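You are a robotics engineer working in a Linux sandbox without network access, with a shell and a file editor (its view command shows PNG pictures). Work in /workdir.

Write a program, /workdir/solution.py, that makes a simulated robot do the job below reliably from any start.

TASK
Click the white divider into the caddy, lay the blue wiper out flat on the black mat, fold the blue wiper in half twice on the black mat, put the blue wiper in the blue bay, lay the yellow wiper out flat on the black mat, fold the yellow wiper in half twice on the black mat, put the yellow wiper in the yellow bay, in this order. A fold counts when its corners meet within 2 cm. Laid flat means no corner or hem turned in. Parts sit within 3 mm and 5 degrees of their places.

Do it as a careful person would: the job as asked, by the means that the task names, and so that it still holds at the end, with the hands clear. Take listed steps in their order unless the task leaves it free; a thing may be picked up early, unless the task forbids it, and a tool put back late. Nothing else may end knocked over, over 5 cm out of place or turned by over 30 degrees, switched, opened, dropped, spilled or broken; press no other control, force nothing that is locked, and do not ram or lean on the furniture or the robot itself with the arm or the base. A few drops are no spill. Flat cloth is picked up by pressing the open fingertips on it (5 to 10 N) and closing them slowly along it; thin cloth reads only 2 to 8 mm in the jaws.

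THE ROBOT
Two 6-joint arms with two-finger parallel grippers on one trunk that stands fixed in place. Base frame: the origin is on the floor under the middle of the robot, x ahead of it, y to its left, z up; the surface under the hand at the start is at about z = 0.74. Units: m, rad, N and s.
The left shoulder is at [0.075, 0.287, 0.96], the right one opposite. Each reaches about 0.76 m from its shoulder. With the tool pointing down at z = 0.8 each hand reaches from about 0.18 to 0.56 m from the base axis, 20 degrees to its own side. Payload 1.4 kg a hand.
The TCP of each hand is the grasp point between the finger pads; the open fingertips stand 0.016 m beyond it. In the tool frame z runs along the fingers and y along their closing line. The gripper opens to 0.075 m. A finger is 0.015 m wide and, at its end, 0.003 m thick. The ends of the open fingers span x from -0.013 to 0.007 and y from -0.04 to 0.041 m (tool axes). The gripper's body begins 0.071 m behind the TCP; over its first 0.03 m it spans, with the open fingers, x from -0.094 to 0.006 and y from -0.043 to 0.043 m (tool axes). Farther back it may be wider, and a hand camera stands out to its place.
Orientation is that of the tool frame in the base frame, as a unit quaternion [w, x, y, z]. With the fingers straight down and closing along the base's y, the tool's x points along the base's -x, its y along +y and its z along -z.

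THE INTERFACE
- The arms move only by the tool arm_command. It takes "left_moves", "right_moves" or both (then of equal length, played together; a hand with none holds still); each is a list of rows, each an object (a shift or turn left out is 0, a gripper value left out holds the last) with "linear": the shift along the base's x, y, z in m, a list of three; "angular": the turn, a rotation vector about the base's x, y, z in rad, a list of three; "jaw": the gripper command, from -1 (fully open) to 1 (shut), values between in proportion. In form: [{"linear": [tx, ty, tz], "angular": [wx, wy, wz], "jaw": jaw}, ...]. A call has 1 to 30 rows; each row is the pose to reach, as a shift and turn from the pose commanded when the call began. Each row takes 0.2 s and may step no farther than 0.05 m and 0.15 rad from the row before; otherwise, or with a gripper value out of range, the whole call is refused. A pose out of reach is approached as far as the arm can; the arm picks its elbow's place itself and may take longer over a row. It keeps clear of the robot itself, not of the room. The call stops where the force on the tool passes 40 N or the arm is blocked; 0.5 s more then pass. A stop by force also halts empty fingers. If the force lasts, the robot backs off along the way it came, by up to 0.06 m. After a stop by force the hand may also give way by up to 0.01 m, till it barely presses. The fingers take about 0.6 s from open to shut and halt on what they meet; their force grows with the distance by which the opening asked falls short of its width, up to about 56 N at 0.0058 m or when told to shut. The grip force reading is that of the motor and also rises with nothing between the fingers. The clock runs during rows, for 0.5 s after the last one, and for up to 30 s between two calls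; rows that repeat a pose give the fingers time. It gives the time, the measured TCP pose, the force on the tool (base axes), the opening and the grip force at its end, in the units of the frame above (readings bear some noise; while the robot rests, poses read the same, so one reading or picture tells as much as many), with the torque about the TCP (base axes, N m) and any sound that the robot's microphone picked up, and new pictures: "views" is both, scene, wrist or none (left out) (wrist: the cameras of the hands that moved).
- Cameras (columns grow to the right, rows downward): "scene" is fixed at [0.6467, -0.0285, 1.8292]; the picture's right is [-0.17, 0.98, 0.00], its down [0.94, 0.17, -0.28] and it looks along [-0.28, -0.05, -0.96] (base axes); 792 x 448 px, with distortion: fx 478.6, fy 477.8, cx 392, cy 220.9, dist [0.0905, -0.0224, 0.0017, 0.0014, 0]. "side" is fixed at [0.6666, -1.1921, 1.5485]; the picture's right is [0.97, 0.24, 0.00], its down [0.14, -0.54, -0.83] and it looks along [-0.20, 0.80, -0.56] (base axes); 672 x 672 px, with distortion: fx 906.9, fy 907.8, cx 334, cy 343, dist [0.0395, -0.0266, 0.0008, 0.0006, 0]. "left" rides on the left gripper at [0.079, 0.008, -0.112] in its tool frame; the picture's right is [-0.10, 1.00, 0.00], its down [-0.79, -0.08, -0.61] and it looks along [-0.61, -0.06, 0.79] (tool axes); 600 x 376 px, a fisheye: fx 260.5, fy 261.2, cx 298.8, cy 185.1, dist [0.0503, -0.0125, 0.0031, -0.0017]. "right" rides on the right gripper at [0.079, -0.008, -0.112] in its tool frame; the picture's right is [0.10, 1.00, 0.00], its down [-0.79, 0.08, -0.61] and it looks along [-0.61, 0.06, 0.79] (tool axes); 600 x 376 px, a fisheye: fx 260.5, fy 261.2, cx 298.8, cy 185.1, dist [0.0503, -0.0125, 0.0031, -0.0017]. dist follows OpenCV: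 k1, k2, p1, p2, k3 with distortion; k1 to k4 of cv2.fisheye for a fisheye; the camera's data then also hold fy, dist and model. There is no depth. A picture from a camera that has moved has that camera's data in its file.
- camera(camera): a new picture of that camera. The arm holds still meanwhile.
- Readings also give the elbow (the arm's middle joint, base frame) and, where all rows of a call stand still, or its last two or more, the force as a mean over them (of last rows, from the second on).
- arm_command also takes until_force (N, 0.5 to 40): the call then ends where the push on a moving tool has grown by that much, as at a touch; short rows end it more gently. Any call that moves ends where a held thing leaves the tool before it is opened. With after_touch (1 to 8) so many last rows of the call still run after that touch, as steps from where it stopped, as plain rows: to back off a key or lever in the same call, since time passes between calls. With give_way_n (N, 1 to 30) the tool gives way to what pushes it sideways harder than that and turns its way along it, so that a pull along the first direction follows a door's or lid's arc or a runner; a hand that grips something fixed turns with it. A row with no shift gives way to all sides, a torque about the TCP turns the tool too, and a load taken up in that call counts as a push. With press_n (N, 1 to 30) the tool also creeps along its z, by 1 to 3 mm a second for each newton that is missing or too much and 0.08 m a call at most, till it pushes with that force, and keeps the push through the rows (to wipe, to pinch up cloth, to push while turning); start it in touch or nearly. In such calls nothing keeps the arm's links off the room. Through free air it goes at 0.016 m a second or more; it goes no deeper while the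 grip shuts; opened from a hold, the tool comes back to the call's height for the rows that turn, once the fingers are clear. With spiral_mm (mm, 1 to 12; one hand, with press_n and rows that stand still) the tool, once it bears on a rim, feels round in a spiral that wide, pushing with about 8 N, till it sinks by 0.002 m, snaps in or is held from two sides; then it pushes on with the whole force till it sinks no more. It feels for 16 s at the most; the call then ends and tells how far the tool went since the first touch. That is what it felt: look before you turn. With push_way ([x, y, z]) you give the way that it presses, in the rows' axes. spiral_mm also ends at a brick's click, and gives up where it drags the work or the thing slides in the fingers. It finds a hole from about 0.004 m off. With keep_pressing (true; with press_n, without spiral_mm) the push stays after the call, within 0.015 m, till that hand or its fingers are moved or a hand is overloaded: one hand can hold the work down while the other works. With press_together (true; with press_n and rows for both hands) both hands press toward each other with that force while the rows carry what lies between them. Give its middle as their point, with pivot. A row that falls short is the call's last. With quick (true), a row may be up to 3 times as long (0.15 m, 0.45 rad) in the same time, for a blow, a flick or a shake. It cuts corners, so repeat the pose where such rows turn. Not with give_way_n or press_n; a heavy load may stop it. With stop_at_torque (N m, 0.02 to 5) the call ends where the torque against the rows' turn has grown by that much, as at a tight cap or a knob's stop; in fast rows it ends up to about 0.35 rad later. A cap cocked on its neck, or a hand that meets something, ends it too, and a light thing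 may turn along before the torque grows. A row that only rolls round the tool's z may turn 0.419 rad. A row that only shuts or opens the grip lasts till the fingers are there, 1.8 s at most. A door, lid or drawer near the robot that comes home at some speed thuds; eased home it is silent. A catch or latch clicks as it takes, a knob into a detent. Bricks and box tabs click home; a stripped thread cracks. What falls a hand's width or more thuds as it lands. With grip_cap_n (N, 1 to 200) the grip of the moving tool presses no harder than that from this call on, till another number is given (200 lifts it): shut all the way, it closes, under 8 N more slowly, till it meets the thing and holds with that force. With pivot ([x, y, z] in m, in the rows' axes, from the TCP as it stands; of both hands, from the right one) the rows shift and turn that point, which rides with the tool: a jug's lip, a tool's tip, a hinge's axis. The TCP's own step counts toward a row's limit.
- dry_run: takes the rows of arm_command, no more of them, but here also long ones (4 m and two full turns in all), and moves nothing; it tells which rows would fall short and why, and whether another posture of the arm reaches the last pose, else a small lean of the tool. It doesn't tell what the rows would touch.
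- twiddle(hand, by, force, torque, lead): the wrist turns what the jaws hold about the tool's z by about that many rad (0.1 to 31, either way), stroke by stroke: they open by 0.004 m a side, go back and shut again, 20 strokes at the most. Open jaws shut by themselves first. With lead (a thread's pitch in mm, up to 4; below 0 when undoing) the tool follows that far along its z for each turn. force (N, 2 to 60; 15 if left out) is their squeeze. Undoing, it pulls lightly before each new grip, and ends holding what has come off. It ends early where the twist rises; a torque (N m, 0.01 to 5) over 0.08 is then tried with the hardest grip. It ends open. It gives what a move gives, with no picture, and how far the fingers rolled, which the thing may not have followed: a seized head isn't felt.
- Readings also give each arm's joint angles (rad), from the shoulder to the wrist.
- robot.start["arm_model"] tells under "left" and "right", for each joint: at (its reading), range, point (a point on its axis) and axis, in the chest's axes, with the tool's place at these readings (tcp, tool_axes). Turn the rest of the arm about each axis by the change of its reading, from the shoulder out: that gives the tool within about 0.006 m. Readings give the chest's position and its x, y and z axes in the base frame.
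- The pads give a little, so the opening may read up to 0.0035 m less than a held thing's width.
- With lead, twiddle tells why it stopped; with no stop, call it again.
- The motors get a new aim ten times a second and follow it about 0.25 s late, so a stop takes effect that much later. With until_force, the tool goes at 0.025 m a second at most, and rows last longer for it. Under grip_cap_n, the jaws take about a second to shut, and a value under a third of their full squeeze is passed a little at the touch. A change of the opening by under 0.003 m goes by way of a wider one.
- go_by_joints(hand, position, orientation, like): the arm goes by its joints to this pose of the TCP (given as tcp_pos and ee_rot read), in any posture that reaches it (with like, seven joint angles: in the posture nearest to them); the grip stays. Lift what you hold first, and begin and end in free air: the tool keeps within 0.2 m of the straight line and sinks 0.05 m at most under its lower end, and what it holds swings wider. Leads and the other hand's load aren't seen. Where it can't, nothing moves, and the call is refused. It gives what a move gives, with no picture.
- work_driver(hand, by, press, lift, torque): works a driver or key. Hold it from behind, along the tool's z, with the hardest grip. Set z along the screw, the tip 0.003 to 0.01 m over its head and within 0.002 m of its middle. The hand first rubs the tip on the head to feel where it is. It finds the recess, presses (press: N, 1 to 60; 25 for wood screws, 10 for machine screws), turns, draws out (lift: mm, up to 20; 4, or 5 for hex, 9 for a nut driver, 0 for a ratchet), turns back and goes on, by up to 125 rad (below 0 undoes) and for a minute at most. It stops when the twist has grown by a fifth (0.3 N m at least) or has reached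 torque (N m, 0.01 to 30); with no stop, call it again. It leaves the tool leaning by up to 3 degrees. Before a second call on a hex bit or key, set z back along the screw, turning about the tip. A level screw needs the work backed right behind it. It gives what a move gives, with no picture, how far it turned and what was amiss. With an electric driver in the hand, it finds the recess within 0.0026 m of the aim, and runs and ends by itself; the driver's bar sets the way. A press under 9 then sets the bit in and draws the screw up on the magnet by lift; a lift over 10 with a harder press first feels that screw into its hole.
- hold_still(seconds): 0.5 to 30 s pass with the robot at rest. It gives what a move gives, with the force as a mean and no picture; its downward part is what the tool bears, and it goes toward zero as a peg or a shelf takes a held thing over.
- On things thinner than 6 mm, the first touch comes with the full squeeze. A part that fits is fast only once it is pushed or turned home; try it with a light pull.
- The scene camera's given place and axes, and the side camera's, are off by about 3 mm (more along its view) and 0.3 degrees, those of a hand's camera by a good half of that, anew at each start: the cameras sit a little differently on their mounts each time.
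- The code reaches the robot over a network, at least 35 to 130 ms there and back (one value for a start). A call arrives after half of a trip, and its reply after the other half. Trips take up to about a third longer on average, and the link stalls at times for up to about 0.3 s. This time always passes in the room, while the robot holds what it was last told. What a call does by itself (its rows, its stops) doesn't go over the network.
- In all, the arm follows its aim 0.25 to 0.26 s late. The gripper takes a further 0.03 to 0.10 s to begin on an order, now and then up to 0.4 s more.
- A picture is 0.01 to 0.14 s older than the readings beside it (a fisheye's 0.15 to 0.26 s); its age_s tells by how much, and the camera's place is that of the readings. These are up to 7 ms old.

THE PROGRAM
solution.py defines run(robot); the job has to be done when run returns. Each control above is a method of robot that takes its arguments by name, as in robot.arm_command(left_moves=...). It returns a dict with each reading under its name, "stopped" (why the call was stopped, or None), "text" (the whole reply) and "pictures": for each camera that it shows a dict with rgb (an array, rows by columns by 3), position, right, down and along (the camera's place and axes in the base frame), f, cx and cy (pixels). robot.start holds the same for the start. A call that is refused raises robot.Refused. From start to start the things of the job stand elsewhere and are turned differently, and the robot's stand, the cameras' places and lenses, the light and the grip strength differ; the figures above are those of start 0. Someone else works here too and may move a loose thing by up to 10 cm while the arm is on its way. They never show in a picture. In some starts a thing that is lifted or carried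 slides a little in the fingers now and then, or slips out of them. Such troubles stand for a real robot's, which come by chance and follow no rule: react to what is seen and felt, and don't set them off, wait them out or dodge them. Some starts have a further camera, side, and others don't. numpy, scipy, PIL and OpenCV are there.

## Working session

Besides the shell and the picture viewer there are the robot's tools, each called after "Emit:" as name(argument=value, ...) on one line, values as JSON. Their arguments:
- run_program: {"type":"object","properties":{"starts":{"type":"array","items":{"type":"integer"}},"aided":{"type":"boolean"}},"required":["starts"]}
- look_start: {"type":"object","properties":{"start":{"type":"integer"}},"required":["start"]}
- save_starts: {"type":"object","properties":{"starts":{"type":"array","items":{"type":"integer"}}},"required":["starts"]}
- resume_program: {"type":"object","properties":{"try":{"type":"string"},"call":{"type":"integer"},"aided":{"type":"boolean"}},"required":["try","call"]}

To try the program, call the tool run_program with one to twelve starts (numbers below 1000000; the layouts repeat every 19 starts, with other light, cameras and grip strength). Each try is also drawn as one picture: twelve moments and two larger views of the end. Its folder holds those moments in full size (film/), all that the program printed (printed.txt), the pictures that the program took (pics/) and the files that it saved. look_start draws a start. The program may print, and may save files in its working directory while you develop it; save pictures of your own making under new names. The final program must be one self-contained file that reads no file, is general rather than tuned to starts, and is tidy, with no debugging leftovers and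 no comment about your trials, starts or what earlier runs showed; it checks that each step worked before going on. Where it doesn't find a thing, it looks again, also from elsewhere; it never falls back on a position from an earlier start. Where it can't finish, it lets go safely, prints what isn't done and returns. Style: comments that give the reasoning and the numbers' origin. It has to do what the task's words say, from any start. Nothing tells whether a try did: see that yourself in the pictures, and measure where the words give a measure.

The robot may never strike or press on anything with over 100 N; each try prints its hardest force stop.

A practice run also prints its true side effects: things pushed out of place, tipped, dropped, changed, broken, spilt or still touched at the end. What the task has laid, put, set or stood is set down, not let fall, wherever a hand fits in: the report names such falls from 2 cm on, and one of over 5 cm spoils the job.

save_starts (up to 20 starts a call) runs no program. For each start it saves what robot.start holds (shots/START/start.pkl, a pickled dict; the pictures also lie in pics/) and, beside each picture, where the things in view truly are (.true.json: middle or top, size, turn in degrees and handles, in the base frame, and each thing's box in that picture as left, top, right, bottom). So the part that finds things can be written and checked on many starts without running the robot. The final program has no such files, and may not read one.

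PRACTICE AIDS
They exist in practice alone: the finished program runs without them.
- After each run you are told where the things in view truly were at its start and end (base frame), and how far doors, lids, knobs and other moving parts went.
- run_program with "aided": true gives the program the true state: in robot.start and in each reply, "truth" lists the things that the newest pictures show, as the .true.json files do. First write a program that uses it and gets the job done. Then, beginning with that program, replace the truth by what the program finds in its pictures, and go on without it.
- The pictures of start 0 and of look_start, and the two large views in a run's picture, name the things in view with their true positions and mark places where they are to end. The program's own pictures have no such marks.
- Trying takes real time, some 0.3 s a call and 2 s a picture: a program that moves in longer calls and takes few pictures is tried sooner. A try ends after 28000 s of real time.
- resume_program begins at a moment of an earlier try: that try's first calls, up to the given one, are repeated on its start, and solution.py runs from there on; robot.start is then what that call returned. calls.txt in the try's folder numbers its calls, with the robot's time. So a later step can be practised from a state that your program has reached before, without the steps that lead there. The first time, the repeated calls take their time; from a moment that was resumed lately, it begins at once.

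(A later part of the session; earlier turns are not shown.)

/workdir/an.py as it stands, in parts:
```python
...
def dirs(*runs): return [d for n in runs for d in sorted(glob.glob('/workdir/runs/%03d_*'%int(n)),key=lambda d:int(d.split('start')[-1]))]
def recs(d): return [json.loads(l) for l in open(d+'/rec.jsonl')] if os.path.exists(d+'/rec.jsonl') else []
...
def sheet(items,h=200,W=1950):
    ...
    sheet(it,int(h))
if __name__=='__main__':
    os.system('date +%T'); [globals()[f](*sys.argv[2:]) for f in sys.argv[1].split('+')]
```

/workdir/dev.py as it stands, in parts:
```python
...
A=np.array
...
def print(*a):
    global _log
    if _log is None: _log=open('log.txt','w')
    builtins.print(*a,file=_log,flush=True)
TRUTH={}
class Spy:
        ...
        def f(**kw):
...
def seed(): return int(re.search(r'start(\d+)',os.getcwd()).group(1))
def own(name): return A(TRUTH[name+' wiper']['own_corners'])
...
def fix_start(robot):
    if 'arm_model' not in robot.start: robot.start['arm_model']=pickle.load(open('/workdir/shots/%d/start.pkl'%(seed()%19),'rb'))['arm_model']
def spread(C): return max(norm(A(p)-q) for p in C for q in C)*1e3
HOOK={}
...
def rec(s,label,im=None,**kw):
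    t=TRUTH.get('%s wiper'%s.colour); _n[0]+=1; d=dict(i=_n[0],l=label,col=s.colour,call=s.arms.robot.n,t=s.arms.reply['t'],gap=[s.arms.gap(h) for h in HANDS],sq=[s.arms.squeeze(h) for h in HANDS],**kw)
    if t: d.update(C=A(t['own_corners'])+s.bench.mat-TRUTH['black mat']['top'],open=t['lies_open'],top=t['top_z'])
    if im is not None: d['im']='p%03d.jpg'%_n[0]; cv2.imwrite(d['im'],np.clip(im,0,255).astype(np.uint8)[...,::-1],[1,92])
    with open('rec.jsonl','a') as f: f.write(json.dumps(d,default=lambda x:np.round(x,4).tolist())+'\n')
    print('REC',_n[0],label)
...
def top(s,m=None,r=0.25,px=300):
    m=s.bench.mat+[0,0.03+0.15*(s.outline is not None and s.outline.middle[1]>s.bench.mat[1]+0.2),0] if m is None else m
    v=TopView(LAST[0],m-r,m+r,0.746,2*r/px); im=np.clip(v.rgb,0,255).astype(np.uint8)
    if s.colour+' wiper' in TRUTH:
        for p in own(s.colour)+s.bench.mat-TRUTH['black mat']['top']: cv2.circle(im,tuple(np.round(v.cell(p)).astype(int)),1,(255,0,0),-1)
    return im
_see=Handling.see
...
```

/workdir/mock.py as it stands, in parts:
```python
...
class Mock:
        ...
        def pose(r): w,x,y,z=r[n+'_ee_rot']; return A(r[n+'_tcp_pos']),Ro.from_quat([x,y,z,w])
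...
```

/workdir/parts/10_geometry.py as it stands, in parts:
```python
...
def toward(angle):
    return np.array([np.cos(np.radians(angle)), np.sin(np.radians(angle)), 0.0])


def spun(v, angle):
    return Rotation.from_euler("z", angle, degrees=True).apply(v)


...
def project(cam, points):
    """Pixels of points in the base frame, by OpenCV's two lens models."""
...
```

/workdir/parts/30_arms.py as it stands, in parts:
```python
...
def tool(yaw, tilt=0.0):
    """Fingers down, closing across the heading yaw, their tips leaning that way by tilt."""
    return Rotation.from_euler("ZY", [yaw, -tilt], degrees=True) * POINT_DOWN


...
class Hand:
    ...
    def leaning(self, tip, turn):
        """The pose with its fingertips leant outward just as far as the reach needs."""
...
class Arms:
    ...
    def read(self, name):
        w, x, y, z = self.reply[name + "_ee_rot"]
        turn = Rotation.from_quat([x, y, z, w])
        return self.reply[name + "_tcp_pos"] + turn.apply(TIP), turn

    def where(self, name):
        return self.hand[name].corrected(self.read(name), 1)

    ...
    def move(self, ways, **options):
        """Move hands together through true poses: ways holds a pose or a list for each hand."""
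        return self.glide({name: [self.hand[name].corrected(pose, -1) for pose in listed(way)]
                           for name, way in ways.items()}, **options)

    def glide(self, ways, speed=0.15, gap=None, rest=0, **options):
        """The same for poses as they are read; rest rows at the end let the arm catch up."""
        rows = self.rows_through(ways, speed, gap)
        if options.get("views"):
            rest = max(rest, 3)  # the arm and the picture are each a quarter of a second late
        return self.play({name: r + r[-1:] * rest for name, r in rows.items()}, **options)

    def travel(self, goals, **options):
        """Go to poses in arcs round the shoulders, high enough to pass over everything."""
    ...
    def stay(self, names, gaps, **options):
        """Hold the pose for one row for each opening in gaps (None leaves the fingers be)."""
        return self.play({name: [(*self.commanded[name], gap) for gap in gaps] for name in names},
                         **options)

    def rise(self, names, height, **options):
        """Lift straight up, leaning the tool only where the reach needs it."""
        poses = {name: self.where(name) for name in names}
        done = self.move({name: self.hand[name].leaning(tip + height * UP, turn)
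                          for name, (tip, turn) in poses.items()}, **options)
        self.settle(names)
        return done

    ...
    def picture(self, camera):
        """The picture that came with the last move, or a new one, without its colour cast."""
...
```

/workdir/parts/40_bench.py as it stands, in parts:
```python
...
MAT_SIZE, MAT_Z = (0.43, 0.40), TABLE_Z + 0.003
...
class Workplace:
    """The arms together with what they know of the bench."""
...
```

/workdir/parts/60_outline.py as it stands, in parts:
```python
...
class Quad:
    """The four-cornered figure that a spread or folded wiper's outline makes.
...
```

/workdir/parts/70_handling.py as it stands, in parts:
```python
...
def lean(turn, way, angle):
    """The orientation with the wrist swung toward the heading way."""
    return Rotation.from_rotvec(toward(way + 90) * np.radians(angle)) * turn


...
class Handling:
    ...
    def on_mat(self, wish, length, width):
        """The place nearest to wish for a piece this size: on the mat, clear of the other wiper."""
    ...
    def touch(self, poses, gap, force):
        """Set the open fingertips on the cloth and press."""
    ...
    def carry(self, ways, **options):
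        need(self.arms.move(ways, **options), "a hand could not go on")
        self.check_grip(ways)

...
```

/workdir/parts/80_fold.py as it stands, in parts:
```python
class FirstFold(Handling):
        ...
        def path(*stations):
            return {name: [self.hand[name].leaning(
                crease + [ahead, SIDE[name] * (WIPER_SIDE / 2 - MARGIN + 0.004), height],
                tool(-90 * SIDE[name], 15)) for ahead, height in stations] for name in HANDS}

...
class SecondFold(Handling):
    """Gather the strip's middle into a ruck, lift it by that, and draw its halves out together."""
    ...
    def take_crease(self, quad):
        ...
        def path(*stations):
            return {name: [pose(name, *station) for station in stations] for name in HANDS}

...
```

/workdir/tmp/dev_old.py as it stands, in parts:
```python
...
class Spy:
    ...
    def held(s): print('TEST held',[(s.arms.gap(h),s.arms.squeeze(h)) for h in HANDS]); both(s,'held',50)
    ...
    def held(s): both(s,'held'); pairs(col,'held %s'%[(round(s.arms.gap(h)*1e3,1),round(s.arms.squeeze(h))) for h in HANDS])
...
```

```bash
cd /workdir && cat >> dev.py <<'EOF'
class Lab(Handling):
    """experiments on a folded quarter; frame: x toward the open end, y toward crease 1"""
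    PLIES=4
    def begin(s):
        s.q=q=Quad(_see(s)); s.off=s.bench.mat-TRUTH['black mat']['top']; s.order=np.argsort(-own(s.colour)[:,2]); s.note('begin',top(s,q.middle,0.12)); return s
    def C(s): return spun(own(s.colour)[s.order]+s.off-at(s.q.middle,MAT_Z),-s.q.angle)
    def W(s,x,y,z=0): return at(s.q.middle,MAT_Z)+spun([x,y,z],s.q.angle)
    def note(s,l,im=None):
        if im is None: im=s.arms.picture('right')['rgb'][40:340,130:470]*1.3
        rec(s,l,im); print('RES %-8s'%l,' | '.join('%4d %4d %2d'%tuple(c) for c in s.C()*1e3),'= %.0f top %.0f'%(spread(s.C()),TRUTH[s.colour+' wiper']['top_z']*1e3-743))
    def anchor(s,x=0,y=0.05,gap=0.07,F=5):
        o,s.outline=s.outline,None; s.touch({'left':(s.W(x,y,0.012),tool(s.q.angle-90,36))},gap,F); s.outline=o
    def fence(s,p0,way,steps,yaw,gap,F=3,tilt=0):
        a=s.arms; o,s.outline=s.outline,None; s.touch({'right':s.hand['right'].pose(s.W(*p0),s.q.angle+yaw,tilt)},gap,F); s.outline=o; w=toward(s.q.angle+way)
        for d in steps:
            t,R=a.commanded['right']; a.glide({'right':(t+d*w,R)},speed=0.03,press_n=F,views='wrist'); s.note('push'); print('   tip',(spun(a.where('right')[0]-s.W(0,0),-s.q.angle)*1e3).round())
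        t,R=a.commanded['right']; a.glide({'right':[(t+0.002*UP-0.04*w,R),(t-0.04*w+0.04*UP,R)]},speed=0.04,views='wrist'); s.note('back')
    def end(s):
        s.arms.rise(['left'],0.06); _see(s); s.note('end',top(s,s.q.middle,0.12))
def lab(robot,col='blue'):
    fix_start(robot); return Lab(Workplace(robot),col).begin()
EOF
cat > solution.py <<'EOF'
import sys; sys.path.insert(0,'/workdir')
from dev import *
@guard
def run(robot):
    s=lab(robot); s.anchor(); C=s.C()
    x0=C[:,0].max()+0.018; d=x0-0.007-(C[:,0].min()-0.008)
    s.fence((x0,C[:,1].max()+0.027),180,[d/2,d/2],0,0.03); C=s.C()
    y0=C[:,1].min()-0.015; d=C[:,1].max()+0.005-0.003-y0
    s.fence((C[:,0].min()-0.02,y0),90,[d],0,0.0)
    s.end()
EOF
cat > res <<'EOF'
#!/bin/bash
for n in "$@"; do for d in /workdir/runs/$(printf %03d $n)_*; do echo $(basename $d); grep -A3 'Traceback' $d/log.txt | tail -1;  grep '^RES\|^   tip\|Trouble\|Error' $d/log.txt; done; done; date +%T
EOF
chmod +x res; sed -n 120,187p parts/40_bench.py
```

```text
                                         aside + d * np.sign(aside)) for d in (-0.04, -0.004, 0.02))
                return np.clip(np.minimum(inner, outer) - on, 0, 0.5)
            return sum(wall((0.008, 0.12), s * length / 2, 0) + wall((0.3, 0.008), 0, s * width / 2)
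                       for s in (1, -1)) / 2

        middle, angle, value = seek(view, frame, range(-90, 90, 3))
        if value < 0.6:  # four plain walls give 1
            raise Trouble("the caddy is not in view")
        middle = at(middle, CADDY_FLOOR_Z)
        warmth = (view.rgb[..., 0] - view.rgb[..., 2]) * np.sign((view.points - middle)
                                                                 @ toward(angle))
        if warmth[depth_inside(rectangle(middle, *CADDY_SIZE, angle), view.points) > 0].sum() < 0:
            angle = wrap(angle + 180)
        shift, turn, _ = fit_level(cam, self.caddy_edges(middle, angle, cam["position"]), middle)
        self.caddy, self.caddy_angle = middle + shift, angle + turn

    def caddy_outline(self):
        return rectangle(self.caddy, *CADDY_SIZE, self.caddy_angle)

    def bay(self, colour):
        return self.caddy + toward(self.caddy_angle) * BAYS[colour]

    def ground(self, point):
        if depth_inside(self.caddy_outline(), point) > 0:
            return LABEL_Z
        return MAT_Z if depth_inside(self.mat_outline, point) > 0 else TABLE_Z

    def caddy_landmarks(self, eye):
        return self.caddy_edges(self.caddy, self.caddy_angle, eye)

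    def landmarks(self, eye):
        return np.vstack([self.fixed_edges, self.caddy_landmarks(eye)])


class Workplace:
    """The arms together with what they know of the bench."""

    def __init__(self, robot):
        self.arms = Arms(robot)
        self.bench = Bench(self.overview())
        self.arms.grey_patch = TopView.grid(self.bench.mat - 0.14, self.bench.mat + 0.14, MAT_Z,
                                            0.005)
        cam = self.overview()  # now without its colour cast
        self.bench = Bench(cam)
        self.bench.find_caddy(cam)
        self.arms.landmarks = self.bench.landmarks

    def park(self, names=HANDS, views=None):
        away = {name: PARKED[name] for name in names
                if norm(self.arms.where(name)[0] - PARKED[name][0]) > 0.05}
        if away and not self.arms.travel(away, views=views):
            for name, pose in away.items():
                if not self.arms.travel({name: pose}):
                    self.arms.untangle(name, *pose)

    def overview(self):
        self.park(views="scene")
        return self.arms.picture("scene")

    def viewpoints(self, name):
        """Pictures in which to seek a thing: the scene camera's, then a hand's from high up."""
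        yield self.overview()
        for yaw in (0, -45 * SIDE[name], 30 * SIDE[name]):
            tip = at(self.arms.hand[name].base + 0.3 * toward(yaw), TABLE_Z + 0.2)
            self.arms.travel({name: (tip, tool(yaw))}, gap=OPEN, views="wrist")
            yield self.arms.look(name)
```

Emit:
resume_program(try="164_start109", call=86, aided=true)

```text
start 109: the program ran to its end; ended at 330 s after 19 calls; force stops 0; side effects: none; picture: runs/165_start109/film.png
truly, at the start (base frame, m): white divider middle [0.412, -0.226, 0.771], turned 3.0 degrees; blue wiper middle [0.345, 0.321, 0.76], its own corners [[0.291, 0.409, 0.741], [0.311, 0.308, 0.741], [0.344, 0.225, 0.741], [0.411, 0.392, 0.743]], 31% lying open; black mat top [0.47, 0.01, 0.743], turned -90.0 degrees; blue bay top [0.356, -0.36, 0.744], turned -90.0 degrees; yellow wiper middle [0.646, 0.305, 0.756], its own corners [[0.602, 0.373, 0.741], [0.701, 0.328, 0.741], [0.721, 0.206, 0.741], [0.52, 0.295, 0.741]], 36% lying open; yellow bay top [0.544, -0.36, 0.744], turned -90.0 degrees; wiper caddy middle [0.45, -0.36, 0.758], turned -90.0 degrees
truly, at the end (base frame, m): white divider middle [0.45, -0.36, 0.775], turned -90.0 degrees; blue wiper middle [0.478, -0.026, 0.747], its own corners [[0.575, -0.054, 0.744], [0.552, -0.081, 0.748], [0.549, -0.084, 0.748], [0.561, -0.061, 0.746]], 28% lying open; black mat top [0.47, 0.01, 0.743], turned -90.0 degrees; blue bay top [0.356, -0.36, 0.744], turned -90.0 degrees; yellow wiper middle [0.646, 0.305, 0.756], its own corners [[0.602, 0.373, 0.741], [0.701, 0.328, 0.741], [0.721, 0.206, 0.741], [0.52, 0.295, 0.741]], 36% lying open; yellow bay top [0.544, -0.36, 0.744], turned -90.0 degrees; wiper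 caddy middle [0.45, -0.36, 0.758], turned -90.0 degrees
```

Emit:
resume_program(try="162_start42", call=102, aided=true)

```text
start 42: the program ran to its end; ended at 367 s after 18 calls; force stops 0; side effects: none; picture: runs/166_start42/film.png
truly, at the start (base frame, m): white divider middle [0.428, -0.382, 0.771], turned -3.0 degrees; blue wiper middle [0.319, 0.212, 0.76], its own corners [[0.259, 0.302, 0.741], [0.279, 0.21, 0.741], [0.308, 0.121, 0.741], [0.396, 0.278, 0.743]], 29% lying open; black mat top [0.47, -0.14, 0.743], turned -90.0 degrees; blue bay top [0.356, -0.51, 0.744], turned -90.0 degrees; yellow wiper middle [0.588, 0.162, 0.758], its own corners [[0.612, 0.222, 0.743], [0.636, 0.136, 0.741], [0.6, 0.046, 0.745], [0.488, 0.24, 0.741]], 32% lying open; yellow bay top [0.544, -0.51, 0.744], turned -90.0 degrees; wiper caddy middle [0.45, -0.51, 0.758], turned -90.0 degrees
truly, at the end (base frame, m): white divider middle [0.45, -0.51, 0.775], turned -90.0 degrees; blue wiper middle [0.484, -0.071, 0.748], its own corners [[0.56, -0.136, 0.746], [0.546, -0.14, 0.744], [0.536, -0.142, 0.745], [0.541, -0.134, 0.748]], 26% lying open; black mat top [0.47, -0.14, 0.743], turned -90.0 degrees; blue bay top [0.356, -0.51, 0.744], turned -90.0 degrees; yellow wiper middle [0.588, 0.162, 0.758], its own corners [[0.612, 0.222, 0.743], [0.636, 0.136, 0.741], [0.6, 0.046, 0.745], [0.488, 0.24, 0.741]], 32% lying open; yellow bay top [0.544, -0.51, 0.744], turned -90.0 degrees; wiper caddy middle [0.45, -0.51, 0.758], turned -90.0 degrees; folded blue t-shirt middle [0.452, 0.751, 0.769], turned -89.0 degrees; folded blue t-shirt middle [0.46, 0.742, 0.749], turned -91.0 degrees
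```

```bash
cd /workdir && ./res 165 166; cat >> an.py <<'EOF'
EOF
python3 - <<'EOF'
import re
s=open('/workdir/an.py').read()
s=s.replace("if __name__","def runs(rs,pat='.',h=200):\n    it=[]\n    for d in dirs(*rs.split(',')): it+=[(d+'/'+r['im'],'%s %s#%d'%(d.split('/')[-1].replace('start',''),r['l'],r['call'])) for r in recs(d) if 'im' in r and re.match(pat,r['l'])]+[None]\n    sheet(it,int(h))\nif __name__")
open('/workdir/an.py','w').write(s)
EOF
python3 an.py runs 165,166 . 240
```

```text
165_start109
RES begin      39  -86  5 |   44  -83  4 |   58  -69  2 |   75  -67  1 = 41 top 21
RES push       38  -87  5 |   44  -84  4 |   59  -70  2 |   75  -68  1 = 42 top 19
   tip [ 86. -41.   5.]
RES push       38  -87  5 |   42  -83  5 |   47  -67  6 |   59  -68  1 = 28 top 24
   tip [ 66. -42.   4.]
RES back       38  -87  5 |   42  -85  5 |   58  -70  3 |   73  -68  1 = 40 top 19
RES push       38  -87  6 |   42  -84  5 |   58  -70  3 |   73  -68  1 = 40 top 19
   tip [ 19. -82.   3.]
RES back       38  -87  5 |   42  -85  5 |   58  -70  3 |   73  -68  1 = 40 top 19
RES end        38  -87  5 |   42  -85  5 |   58  -70  3 |   73  -68  1 = 40 top 20
166_start42
RES begin      59  -68  6 |   79  -70  4 |   54  -76  2 |   64  -73  1 = 26 top 26
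RES push       59  -68  6 |   79  -70  4 |   54  -76  2 |   64  -74  1 = 26 top 25
   tip [ 95. -40.   1.]
RES push       58  -68  6 |   77  -70  4 |   54  -76  2 |   64  -74  1 = 24 top 25
   tip [ 84. -38.   1.]
RES back       59  -69  5 |   78  -70  3 |   54  -76  2 |   64  -74  1 = 25 top 25
RES push       59  -69  5 |   78  -70  3 |   54  -76  2 |   64  -74  1 = 25 top 25
   tip [ 32. -80.  -3.]
RES back       59  -69  5 |   78  -70  3 |   54  -77  2 |   64  -74  1 = 25 top 25
RES end        59  -68  5 |   78  -70  3 |   54  -76  2 |   64  -74  1 = 25 top 25
23:00:28
23:00:28
```

View /workdir/tmp/a.png

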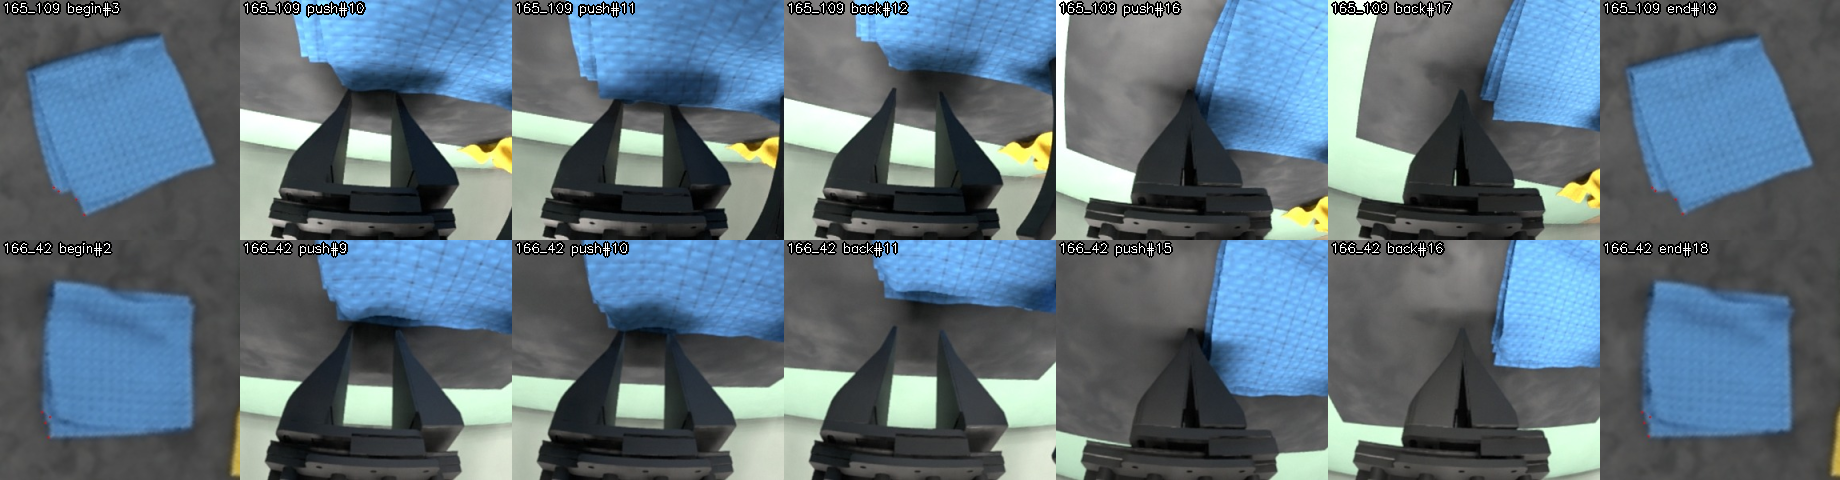

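```bash
cd /workdir && cat >> dev.py <<'EOF'
def watch(s,l,target=None):
    """picture from the right hand (and truth)"""
    c=s.arms.picture('right'); im=c['rgb']
    if target is not None:
        x,y=np.clip(project(c,target),110,[490,266]).astype(int); im=im[y-110:y+110,x-110:x+110]
    rec(s,l,im); res(s,l)
def res(s,l):
    C=own(s.colour)[s.order]; C=spun(C-at(C[0],0.743),-getattr(s,'ang',0)); print('RES %-8s'%l,' | '.join('%4d %4d %3d'%tuple(c) for c in C*1e3),'= %.0f top %.0f open %.2f'%(spread(C),TRUTH[s.colour+' wiper']['top_z']*1e3-743,TRUTH[s.colour+' wiper']['lies_open']))
def order(s):
    C=own(s.colour); i=np.argsort(-C[:,0]); f,n=i[:2],i[2:]; s.order=[*f[np.argsort(-C[f,2])],*n[np.argsort(C[n,2])]]
def centre_hang(s,tilt=29,roll=40):
    a=s.arms; q=Quad(_see(s)); order(s); res(s,'strip'); rec(s,'strip',top(s,q.middle,0.17))
    s.take_crease(q); held=a.where('left')[0]; H=s.hand['left']
    a.travel({'right':s.hand['right'].leaning(A([0.36,held[1]-0.24,0.80]),tool(50,50))},gap=OPEN)
    mid=at(q.middle,MAT_Z); T=lambda t,r=0:lean(tool(q.angle-90,t),q.angle+180,r)
    for h,sh,t in((0.08,0.2,29),(0.15,0.5,(29+tilt)/2),(0.215,0.6,tilt)):
        s.carry({'left':H.leaning(at(mix(held,mid,sh),MAT_Z+h),T(t))},speed=0.07,rest=2); watch(s,'up',mid+0.09*UP)
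    p=at(mix(held,mid,0.6),MAT_Z); W=lambda x,z,r:H.leaning(p+spun([x,0,z],q.angle),T(tilt,r))
    s.carry({'left':[W(0.1,0.21,0)]},speed=0.07,rest=3)
    s.carry({'left':[W(0.075,0.165,5),W(0.02,0.12,20)]},speed=0.07); watch(s,'half',mid+0.06*UP)
    s.carry({'left':[W(-0.08,0.03,roll),W(-0.1,0.015,roll)]},speed=0.07); watch(s,'down',mid)
    a.stay(['left'],[0.014,0.028,0.028]); t,R=a.commanded['left']; a.glide({'left':(t-R.apply([0,0,0.07]),R)},speed=0.05,gap=0.035); a.move({'left':H.leaning(a.where('left')[0]+[0,0.04,0.06],tool(-60,10))})
    _see(s); rec(s,'end',top(s,s.outline.middle,0.14)); res(s,'end')
EOF
cat > solution.py <<'EOF'
import sys; sys.path.insert(0,'/workdir')
from dev import *
@guard
def run(robot):
    fix_start(robot); s=SecondFold(Workplace(robot),'yellow' if seed()==63 else 'blue'); centre_hang(s,tilt={42:29,63:0,2:55}[seed()])
EOF
```

```text
(no output)
```

Emit:
resume_program(try="159_start42", call=78, aided=true)

```text
start 42: the program ran to its end; ended at 306 s after 25 calls; force stops 0; side effects: none; picture: runs/167_start42/film.png
truly, at the start (base frame, m): white divider middle [0.428, -0.382, 0.771], turned -3.0 degrees; blue wiper middle [0.319, 0.212, 0.76], its own corners [[0.259, 0.302, 0.741], [0.279, 0.21, 0.741], [0.308, 0.121, 0.741], [0.396, 0.278, 0.743]], 29% lying open; black mat top [0.47, -0.14, 0.743], turned -90.0 degrees; blue bay top [0.356, -0.51, 0.744], turned -90.0 degrees; yellow wiper middle [0.588, 0.162, 0.758], its own corners [[0.612, 0.222, 0.743], [0.636, 0.136, 0.741], [0.6, 0.046, 0.745], [0.488, 0.24, 0.741]], 32% lying open; yellow bay top [0.544, -0.51, 0.744], turned -90.0 degrees; wiper caddy middle [0.45, -0.51, 0.758], turned -90.0 degrees
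truly, at the end (base frame, m): white divider middle [0.45, -0.51, 0.775], turned -90.0 degrees; blue wiper middle [0.421, -0.047, 0.755], its own corners [[0.517, -0.031, 0.754], [0.481, -0.067, 0.744], [0.443, -0.058, 0.744], [0.507, -0.048, 0.744]], 25% lying open; black mat top [0.47, -0.14, 0.743], turned -90.0 degrees; blue bay top [0.356, -0.51, 0.744], turned -90.0 degrees; yellow wiper middle [0.588, 0.162, 0.758], its own corners [[0.612, 0.222, 0.743], [0.636, 0.136, 0.741], [0.6, 0.046, 0.745], [0.488, 0.24, 0.741]], 32% lying open; yellow bay top [0.544, -0.51, 0.744], turned -90.0 degrees; wiper caddy middle [0.45, -0.51, 0.758], turned -90.0 degrees; folded blue t-shirt middle [0.452, 0.751, 0.769], turned -89.0 degrees; folded blue t-shirt middle [0.46, 0.742, 0.749], turned -91.0 degrees
```

Emit:
resume_program(try="158_start63", call=75, aided=true)

```text
start 63: the program ran to its end; ended at 286 s after 23 calls; force stops 0; side effects: none; picture: runs/168_start63/film.png
truly, at the start (base frame, m): white divider middle [0.374, -0.18, 0.771], turned 0.0 degrees; blue wiper middle [0.258, 0.406, 0.758], its own corners [[0.194, 0.498, 0.741], [0.236, 0.398, 0.741], [0.264, 0.302, 0.741], [0.332, 0.482, 0.743]], 32% lying open; black mat top [0.42, 0.06, 0.743], turned -90.0 degrees; blue bay top [0.306, -0.31, 0.744], turned -90.0 degrees; yellow wiper middle [0.522, 0.423, 0.757], its own corners [[0.493, 0.494, 0.741], [0.582, 0.436, 0.741], [0.597, 0.344, 0.741], [0.404, 0.427, 0.741]], 34% lying open; yellow bay top [0.494, -0.31, 0.744], turned -90.0 degrees; wiper caddy middle [0.4, -0.31, 0.758], turned -90.0 degrees
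truly, at the end (base frame, m): white divider middle [0.4, -0.31, 0.775], turned -90.0 degrees; blue wiper middle [0.258, 0.406, 0.758], its own corners [[0.194, 0.498, 0.741], [0.236, 0.398, 0.741], [0.264, 0.302, 0.741], [0.333, 0.481, 0.743]], 32% lying open; black mat top [0.42, 0.06, 0.743], turned -90.0 degrees; blue bay top [0.306, -0.31, 0.744], turned -90.0 degrees; yellow wiper middle [0.421, 0.017, 0.749], its own corners [[0.514, -0.017, 0.754], [0.493, -0.019, 0.745], [0.51, -0.002, 0.747], [0.515, -0.01, 0.75]], 27% lying open; yellow bay top [0.494, -0.31, 0.744], turned -90.0 degrees; wiper caddy middle [0.4, -0.31, 0.758], turned -90.0 degrees
```

```bash
cd /workdir && ./res 167 168; python3 an.py runs 167,168 . 270
```

```text
167_start42
RES strip       0    0   3 |   11   -1   1 | -278    6   1 | -273    7   2 = 290 top 12 open 0.51
RES up          0    0   3 |   12    0   1 | -241    4   3 | -237    1   4 = 254 top 77 open 0.38
RES up          0    0   3 |   12    2   1 | -118  -22   3 | -110  -10   6 = 132 top 148 open 0.16
RES up          0    0  57 |    3    5  41 |  -70  -27  62 |  -59  -18  58 = 84 top 214 open 0.14
RES half        0    0   4 |    3    0   1 |  -71  -15   1 |  -54  -14   4 = 76 top 114 open 0.15
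RES down        0    0   1 |    6   18  11 |  -64  -10   1 |  -26  -19   1 = 76 top 29 open 0.24
RES end         0    0   1 |   10   17  11 |  -64  -10   1 |  -26  -19   1 = 79 top 30 open 0.25
168_start63
RES strip       0    0   7 |   -2    4   4 | -288   13   1 | -283   13   3 = 288 top 12 open 0.51
RES up          0    0   8 |   -2    1   4 | -248   11   1 | -243    9   3 = 249 top 88 open 0.37
RES up          0    0   1 |  -10    4   1 | -139   18   1 | -138    6   1 = 140 top 162 open 0.16
RES up          0    0  49 |  -28    2  40 |  -59    9  35 |  -74   -1  44 = 74 top 228 open 0.12
RES half        0    0   4 |  -15    6   1 |  -37   16   1 |  -60    4   2 = 60 top 128 open 0.17
RES down        0    0  11 |    1    7   7 |   -5   15   4 |  -21   -1   2 = 24 top 28 open 0.26
RES end         0    0  11 |    1    7   7 |   -4   15   4 |  -21   -1   2 = 24 top 21 open 0.27
23:07:27
23:07:27
```

View /workdir/tmp/a.png

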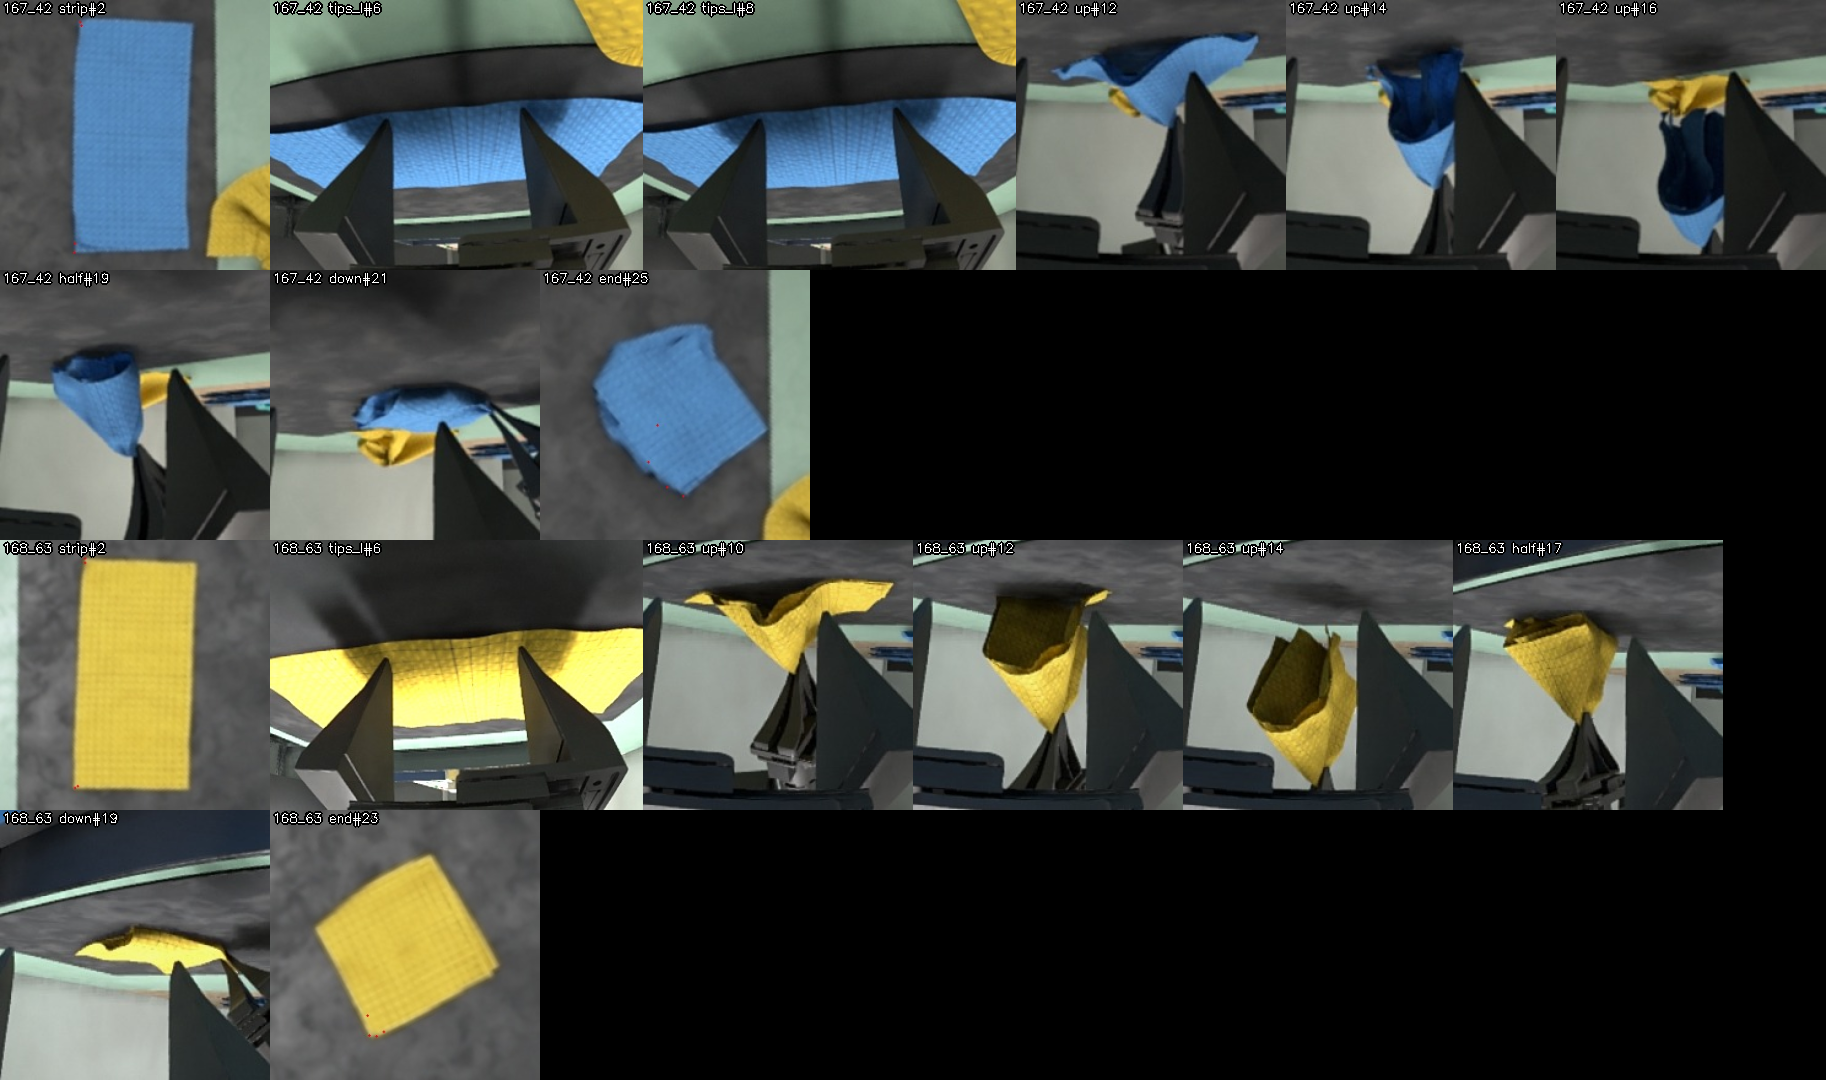

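```bash
cd /workdir && sed -n '28,200p' tmp/80_fold_mflat.py; for d in runs/09[5-9]* runs/10[0-6]*; do echo "$(basename $d): $(grep -v '^#\|look\|SNAP\|>>\|TEST\|^$' $d/log.txt | tail -1 | cut -c1-130)"; done; python3 - <<'EOF'
import an,glob
it=[]
for n in (104,105,106):
    d=an.dirs(n)[0]; it+=[(f,str(n)) for f in sorted(glob.glob(d+'/s0*.png'))]+[None]
an.sheet(it,200)
EOF
```

```text
class SecondFold(Handling):
    """Take the strip's far end flat between the pads, and turn it over like a page.

    A pinch from above gets the upper ply alone. So each hand first pushes up a ruck near the end,
    then comes from the side and slips one finger into it, under both plies.
    """

    STRIP = np.array([0.44, -0.03, MAT_Z])  # here both hands reach both ends from their sides
    WIDE, NARROW = 0.072, 0.04  # between these openings the ruck rises 26 mm
    FLAP = 0.012 + WIDE / 2  # from the ruck's crown to the strip's end
    DEEP = 0.02  # how far the pads reach in from the strip's side
    TILT = 70  # the gripper's body then clears the mat by 2 cm

    def run(self):
        quad = self.line_up()
        self.turn_over(quad, self.take(quad))

    def line_up(self):
        """Turn the strip clockwise to lie straight ahead, with its open side on the right."""
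        wish = np.maximum(self.STRIP, self.bench.mat - [1, 0.04, 1])  # room beside the caddy
        place = self.on_mat(wish, WIPER_SIDE - 0.02, WIPER_SIDE / 2)
        for _ in range(4):
            quad = Quad(self.see())
            angle = quad.angle + 90 * (quad.sides[1] > quad.sides[0])
            print("TEST strip", (quad.sides * 1e3).round(), (quad.bluntness * 1e3).round(), round(quad.waviness * 1e3), round(angle), quad.middle - place)
            DEBUG("strip", self)
            if abs(angle) < 8 and np.all(abs(quad.middle - place) < (0.015, 0.02, 1)):
                return quad
            self.turn(quad.middle, place, quad.middle + spun([[0.07, 0.04, 0], [-0.09, -0.04, 0]], angle),
                      -angle)
        raise Trouble("the strip cannot be turned")

    def sideways(self, name, angle, roll, tilt=TILT):
        """Fingers pointing across the strip, one above the other, then rolled toward the robot."""
        return (tool(angle - 90 * SIDE[name], tilt)
                * Rotation.from_euler("z", SIDE[name] * (roll - 90), degrees=True))

    def take(self, quad):
        arms = self.arms
        sides = {"left": quad.corners[2:].mean(0), "right": quad.corners[:2].mean(0)}

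        def spot(name, inward, height):
            return at(sides[name], MAT_Z) + spun([P["bias"], -SIDE[name] * inward, height], quad.angle)

        self.touch({name: (spot(name, MARGIN + 0.002, 1.5 * PLY),
                           tool(quad.angle - 90 * SIDE[name], 28)) for name in HANDS},
                   self.WIDE, 5)
        arms.stay(HANDS, [*np.linspace(self.WIDE, self.NARROW, 4)[1:], self.NARROW], press_n=5)
        arms.rise(HANDS, 0.045, speed=0.06)

        def go(stations, **options):
            need(arms.move({name: [(spot(name, *station), self.sideways(name, quad.angle, 0))
                                   for station in stations] for name in HANDS}, **options),
                 "a hand could not get to the ruck")

        go([(-0.005, 0.08)], gap=OPEN, views="wrist")
        arms.settle(HANDS)
        for name in HANDS:
            DEBUG("tunnel", self, arms.look(name), name)
        # Wide open, the lower fingertip is 14 mm behind and 38 mm below the pads' middle.
        go([(0.002, 0.045)], speed=0.06)
        arms.stay(HANDS, [None] * 4, press_n=2)
        floor = dict(arms.commanded)
        print("TEST floor", [(arms.where(name)[0][2] - MAT_Z).round(4) for name in HANDS])
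        # Pushed along the mat, a leaning fingertip digs in: it has to pass just over it.
        need(any(arms.glide({name: [(tip + spot(name, inward, clear) - spot(name, 0, 0), turn)
                                    for inward in (0, self.DEEP + 0.014)]
                             for name, (tip, turn) in floor.items()}, speed=0.025, rest=1, until_force=20)
                 for clear in (0.002, 0.0035, 0.005)), "a finger sticks on the mat")
        print("TEST in", [(arms.where(name)[0][2] - MAT_Z).round(4) for name in HANDS])
        DEBUG("in", self)
        arms.play({name: [(*self.hand[name].corrected((spot(name, self.DEEP + 0.2 * gap, 0.036 + 0.1 * gap), self.sideways(name, quad.angle, 0)), -1), gap)
                          for gap in (0.06, 0.045, 0.03, 0.015, 0, 0, 0)] for name in HANDS})
        DEBUG("held", self)
        self.check_grip(HANDS)
        return sides

    def turn_over(self, quad, sides):
        arms = self.arms
        half = norm(sides["left"] - sides["right"]) / 2 - self.DEEP + P["taut"]
        crease = self.on_mat(at((0.4, quad.middle[1]), MAT_Z), WIPER_SIDE / 2, WIPER_SIDE / 2) - [0.055, 0, 0]

        def path(*stations):
            return {name: [self.hand[name].leaning(crease + [ahead, SIDE[name] * half, height],
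                            self.sideways(name, 0, roll, np.interp(height, (0.02, 0.08), (60, P["tilt"]))))
                           for ahead, height, roll in stations] for name in HANDS}

        self.carry(path((quad.middle[0] - crease[0] + 0.03, 0.11, 0), (0.2, 0.175, 0)), speed=0.08, rest=4)
        for k, Q in enumerate(TRIALS):
            P.update(Q); print("TEST trial", Q)
            half = norm(sides["left"] - sides["right"]) / 2 - self.DEEP + P["taut"]
            if k: self.carry(path((0.1, 0.11, 0), (0.2, 0.175, 0)), speed=0.08, rest=4)
            DEBUG("hung", self)
            self.carry(path((0.185, 0.155, 0), (0.12, 0.125, 0), (0.01, 0.024, 0), (0, 0.017, 0)), speed=0.07)
            DEBUG("down", self)
        arms.stay(HANDS, [0.008, 0.012, 0.012])
        arms.move({name: (tip + [0, SIDE[name] * 0.04, 0.012], turn)
                   for name in HANDS for tip, turn in [arms.where(name)]}, speed=0.04)
        arms.move({name: (arms.where(name)[0] + [0.02, 0, HOVER], tool(-50 * SIDE[name], 25))
                   for name in HANDS})


P = dict(bias=0.017, hold=0, taut=-0.002, roll=55, tilt=80)
TRIALS = [dict(tilt=80)]
095_start2: dev.Trouble: it is not in the fingers
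096_start42:    TRUTH blue [[0.514, -0.014, 0.767], [0.524, 0.024, 0.744], [0.466, -0.13, 0.757], [0.453, -0.091, 0.745]] 0.33 0.783
097_start63:    TRUTH yellow [[0.48, -0.045, 0.749], [0.45, -0.052, 0.75], [0.487, 0.017, 0.744], [0.501, 0.086, 0.749]] 0.3 0.785
098_start2:    TRUTH blue [[0.463, -0.1, 0.751], [0.458, -0.131, 0.751], [0.454, -0.134, 0.745], [0.444, -0.109, 0.749]] 0.28 0.772
099_start42: dev.Trouble: it is not in the fingers
100_start63:    TRUTH yellow [[0.459, -0.053, 0.753], [0.45, -0.055, 0.751], [0.47, -0.047, 0.752], [0.459, -0.033, 0.75]] 0.26 0.774
101_start2:    TRUTH blue [[0.469, -0.098, 0.751], [0.466, -0.112, 0.75], [0.461, -0.116, 0.744], [0.459, -0.1, 0.751]] 0.27 0.778
102_start42:    TRUTH blue [[0.53, 0.015, 0.765], [0.511, 0.017, 0.745], [0.45, -0.139, 0.757], [0.467, -0.115, 0.744]] 0.33 0.777
103_start63:    TRUTH yellow [[0.473, -0.059, 0.747], [0.435, -0.044, 0.75], [0.484, -0.022, 0.749], [0.509, 0.048, 0.755]] 0.31 0.775
104_start2:    TRUTH blue [[0.46, -0.108, 0.746], [0.466, -0.107, 0.744], [0.454, -0.116, 0.744], [0.442, -0.117, 0.75]] 0.26 0.772
105_start42:    TRUTH blue [[0.532, -0.006, 0.744], [0.454, -0.046, 0.744], [0.457, -0.125, 0.756], [0.464, -0.112, 0.748]] 0.29 0.782
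106_start63:    TRUTH yellow [[0.471, -0.054, 0.752], [0.458, -0.045, 0.745], [0.48, -0.023, 0.748], [0.465, -0.054, 0.749]] 0.27 0.766
```

View /workdir/tmp/a.png

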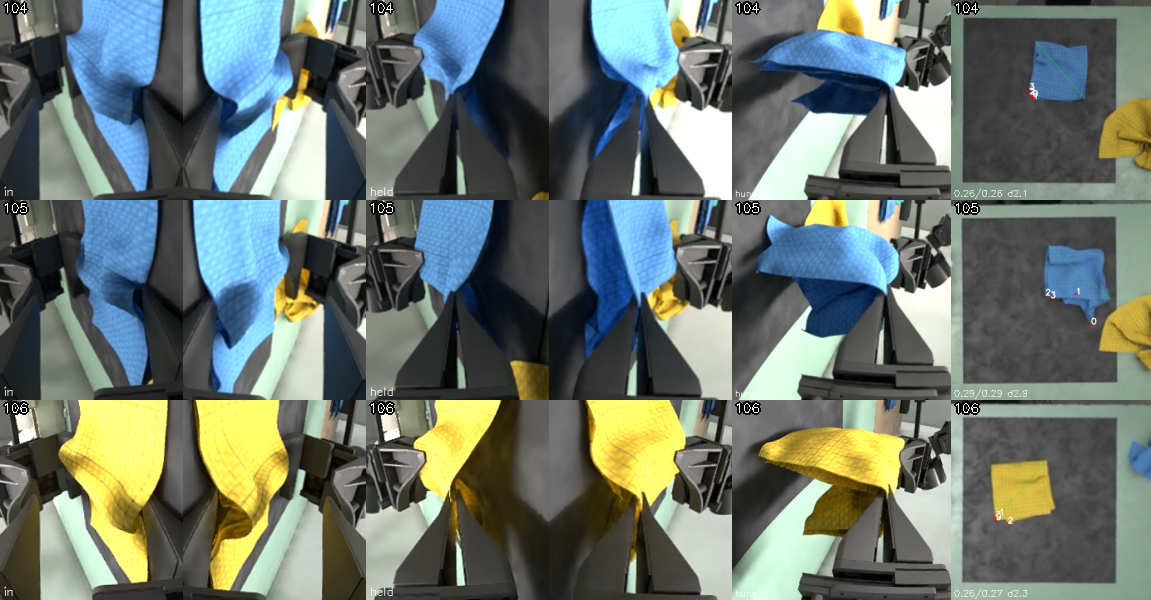

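```bash
cd /workdir && cat >> dev.py <<'EOF'
def centre_hang(s,tilt=0,roll=50,way=135,prof=None):
    a=s.arms; q=Quad(_see(s)); order(s); res(s,'strip'); del HOOK['tips']
    s.take_crease(q); held=a.where('left')[0]; H=s.hand['left']
    mid=s.on_mat(A([0.42,0.0,MAT_Z]),0.3,0.3); s.ang=way+180
    a.travel({'right':s.hand['right'].leaning(mid+[-0.14,-0.2,0.06],tool(30,50))},gap=OPEN)
    T=lambda t,r=0,w=way:lean(tool(w+90-360,t),w,r)
    W=lambda x,z,r:H.leaning(mid-x*toward(way)+z*UP,T(tilt,r))
    s.carry({'left':[H.leaning(at(mix(held,q.middle,sh),MAT_Z+h),T(t,0,q.angle+180)) for h,sh,t in((0.08,0.2,29),(0.15,0.5,(29+tilt)/2),(0.215,0.6,tilt))]+[W(0.14,0.215,0)]},speed=0.08,rest=3); watch(s,'up',mid-0.14*toward(way)+0.09*UP)
    s.carry({'left':[W(0.1,0.17,5),W(0.04,0.14,20)]},speed=0.07); watch(s,'touch',mid-0.07*toward(way)+0.06*UP)
    s.carry({'left':[W(-0.04,0.125,35)]},speed=0.07); watch(s,'half',mid+0.06*UP)
    s.carry({'left':[W(-0.1,0.085,roll),W(-0.14,0.03,roll),W(-0.15,0.015,roll)]},speed=0.07); watch(s,'down',mid+0.05*toward(way))
    a.stay(['left'],[0.014,0.028,0.028]); t,R=a.commanded['left']; a.glide({'left':(t-R.apply([0,0,0.06]),R)},speed=0.05,gap=0.035); a.move({'left':H.leaning(a.where('left')[0]+[0,0.04,0.06],tool(-60,10))})
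    _see(s); rec(s,'end',top(s,s.outline.middle,0.14)); res(s,'end')
EOF
cat > solution.py <<'EOF'
import sys; sys.path.insert(0,'/workdir')
from dev import *
@guard
def run(robot):
    fix_start(robot); s=SecondFold(Workplace(robot),'yellow' if seed()==63 else 'blue'); centre_hang(s,tilt=0)
EOF
```

```text
(no output)
```

Emit:
resume_program(try="159_start42", call=78, aided=true)

```text
start 42: the program ran to its end; ended at 295 s after 18 calls; force stops 0; side effects: wiper blue is still touched; picture: runs/169_start42/film.png
truly, at the start (base frame, m): white divider middle [0.428, -0.382, 0.771], turned -3.0 degrees; blue wiper middle [0.319, 0.212, 0.76], its own corners [[0.259, 0.302, 0.741], [0.279, 0.21, 0.741], [0.308, 0.121, 0.741], [0.396, 0.278, 0.743]], 29% lying open; black mat top [0.47, -0.14, 0.743], turned -90.0 degrees; blue bay top [0.356, -0.51, 0.744], turned -90.0 degrees; yellow wiper middle [0.588, 0.162, 0.758], its own corners [[0.612, 0.222, 0.743], [0.636, 0.136, 0.741], [0.6, 0.046, 0.745], [0.488, 0.24, 0.741]], 32% lying open; yellow bay top [0.544, -0.51, 0.744], turned -90.0 degrees; wiper caddy middle [0.45, -0.51, 0.758], turned -90.0 degrees
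truly, at the end (base frame, m): white divider middle [0.45, -0.51, 0.775], turned -90.0 degrees; blue wiper middle [0.368, -0.104, 0.75], its own corners [[0.443, -0.172, 0.744], [0.408, -0.18, 0.744], [0.393, -0.169, 0.756], [0.428, -0.162, 0.748]], 27% lying open; black mat top [0.47, -0.14, 0.743], turned -90.0 degrees; blue bay top [0.356, -0.51, 0.744], turned -90.0 degrees; yellow wiper middle [0.588, 0.162, 0.758], its own corners [[0.612, 0.222, 0.743], [0.636, 0.136, 0.741], [0.6, 0.046, 0.745], [0.488, 0.24, 0.741]], 32% lying open; yellow bay top [0.544, -0.51, 0.744], turned -90.0 degrees; wiper caddy middle [0.45, -0.51, 0.758], turned -90.0 degrees
EXC
```

Emit:
resume_program(try="158_start63", call=75, aided=true)

```text
start 63: the program ran to its end; ended at 275 s after 15 calls; force stops 0; side effects: wiper yellow is still touched; picture: runs/170_start63/film.png
truly, at the start (base frame, m): white divider middle [0.374, -0.18, 0.771], turned 0.0 degrees; blue wiper middle [0.258, 0.406, 0.758], its own corners [[0.194, 0.498, 0.741], [0.236, 0.398, 0.741], [0.264, 0.302, 0.741], [0.332, 0.482, 0.743]], 32% lying open; black mat top [0.42, 0.06, 0.743], turned -90.0 degrees; blue bay top [0.306, -0.31, 0.744], turned -90.0 degrees; yellow wiper middle [0.522, 0.423, 0.757], its own corners [[0.493, 0.494, 0.741], [0.582, 0.436, 0.741], [0.597, 0.344, 0.741], [0.404, 0.427, 0.741]], 34% lying open; yellow bay top [0.494, -0.31, 0.744], turned -90.0 degrees; wiper caddy middle [0.4, -0.31, 0.758], turned -90.0 degrees
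truly, at the end (base frame, m): white divider middle [0.4, -0.31, 0.775], turned -90.0 degrees; blue wiper middle [0.258, 0.406, 0.758], its own corners [[0.194, 0.498, 0.741], [0.236, 0.398, 0.741], [0.264, 0.302, 0.741], [0.333, 0.481, 0.743]], 32% lying open; black mat top [0.42, 0.06, 0.743], turned -90.0 degrees; blue bay top [0.306, -0.31, 0.744], turned -90.0 degrees; yellow wiper middle [0.381, 0.065, 0.765], its own corners [[0.438, -0.014, 0.748], [0.415, -0.005, 0.744], [0.446, -0.004, 0.744], [0.448, -0.004, 0.749]], 23% lying open; yellow bay top [0.494, -0.31, 0.744], turned -90.0 degrees; wiper caddy middle [0.4, -0.31, 0.758], turned -90.0 degrees
EXC
```

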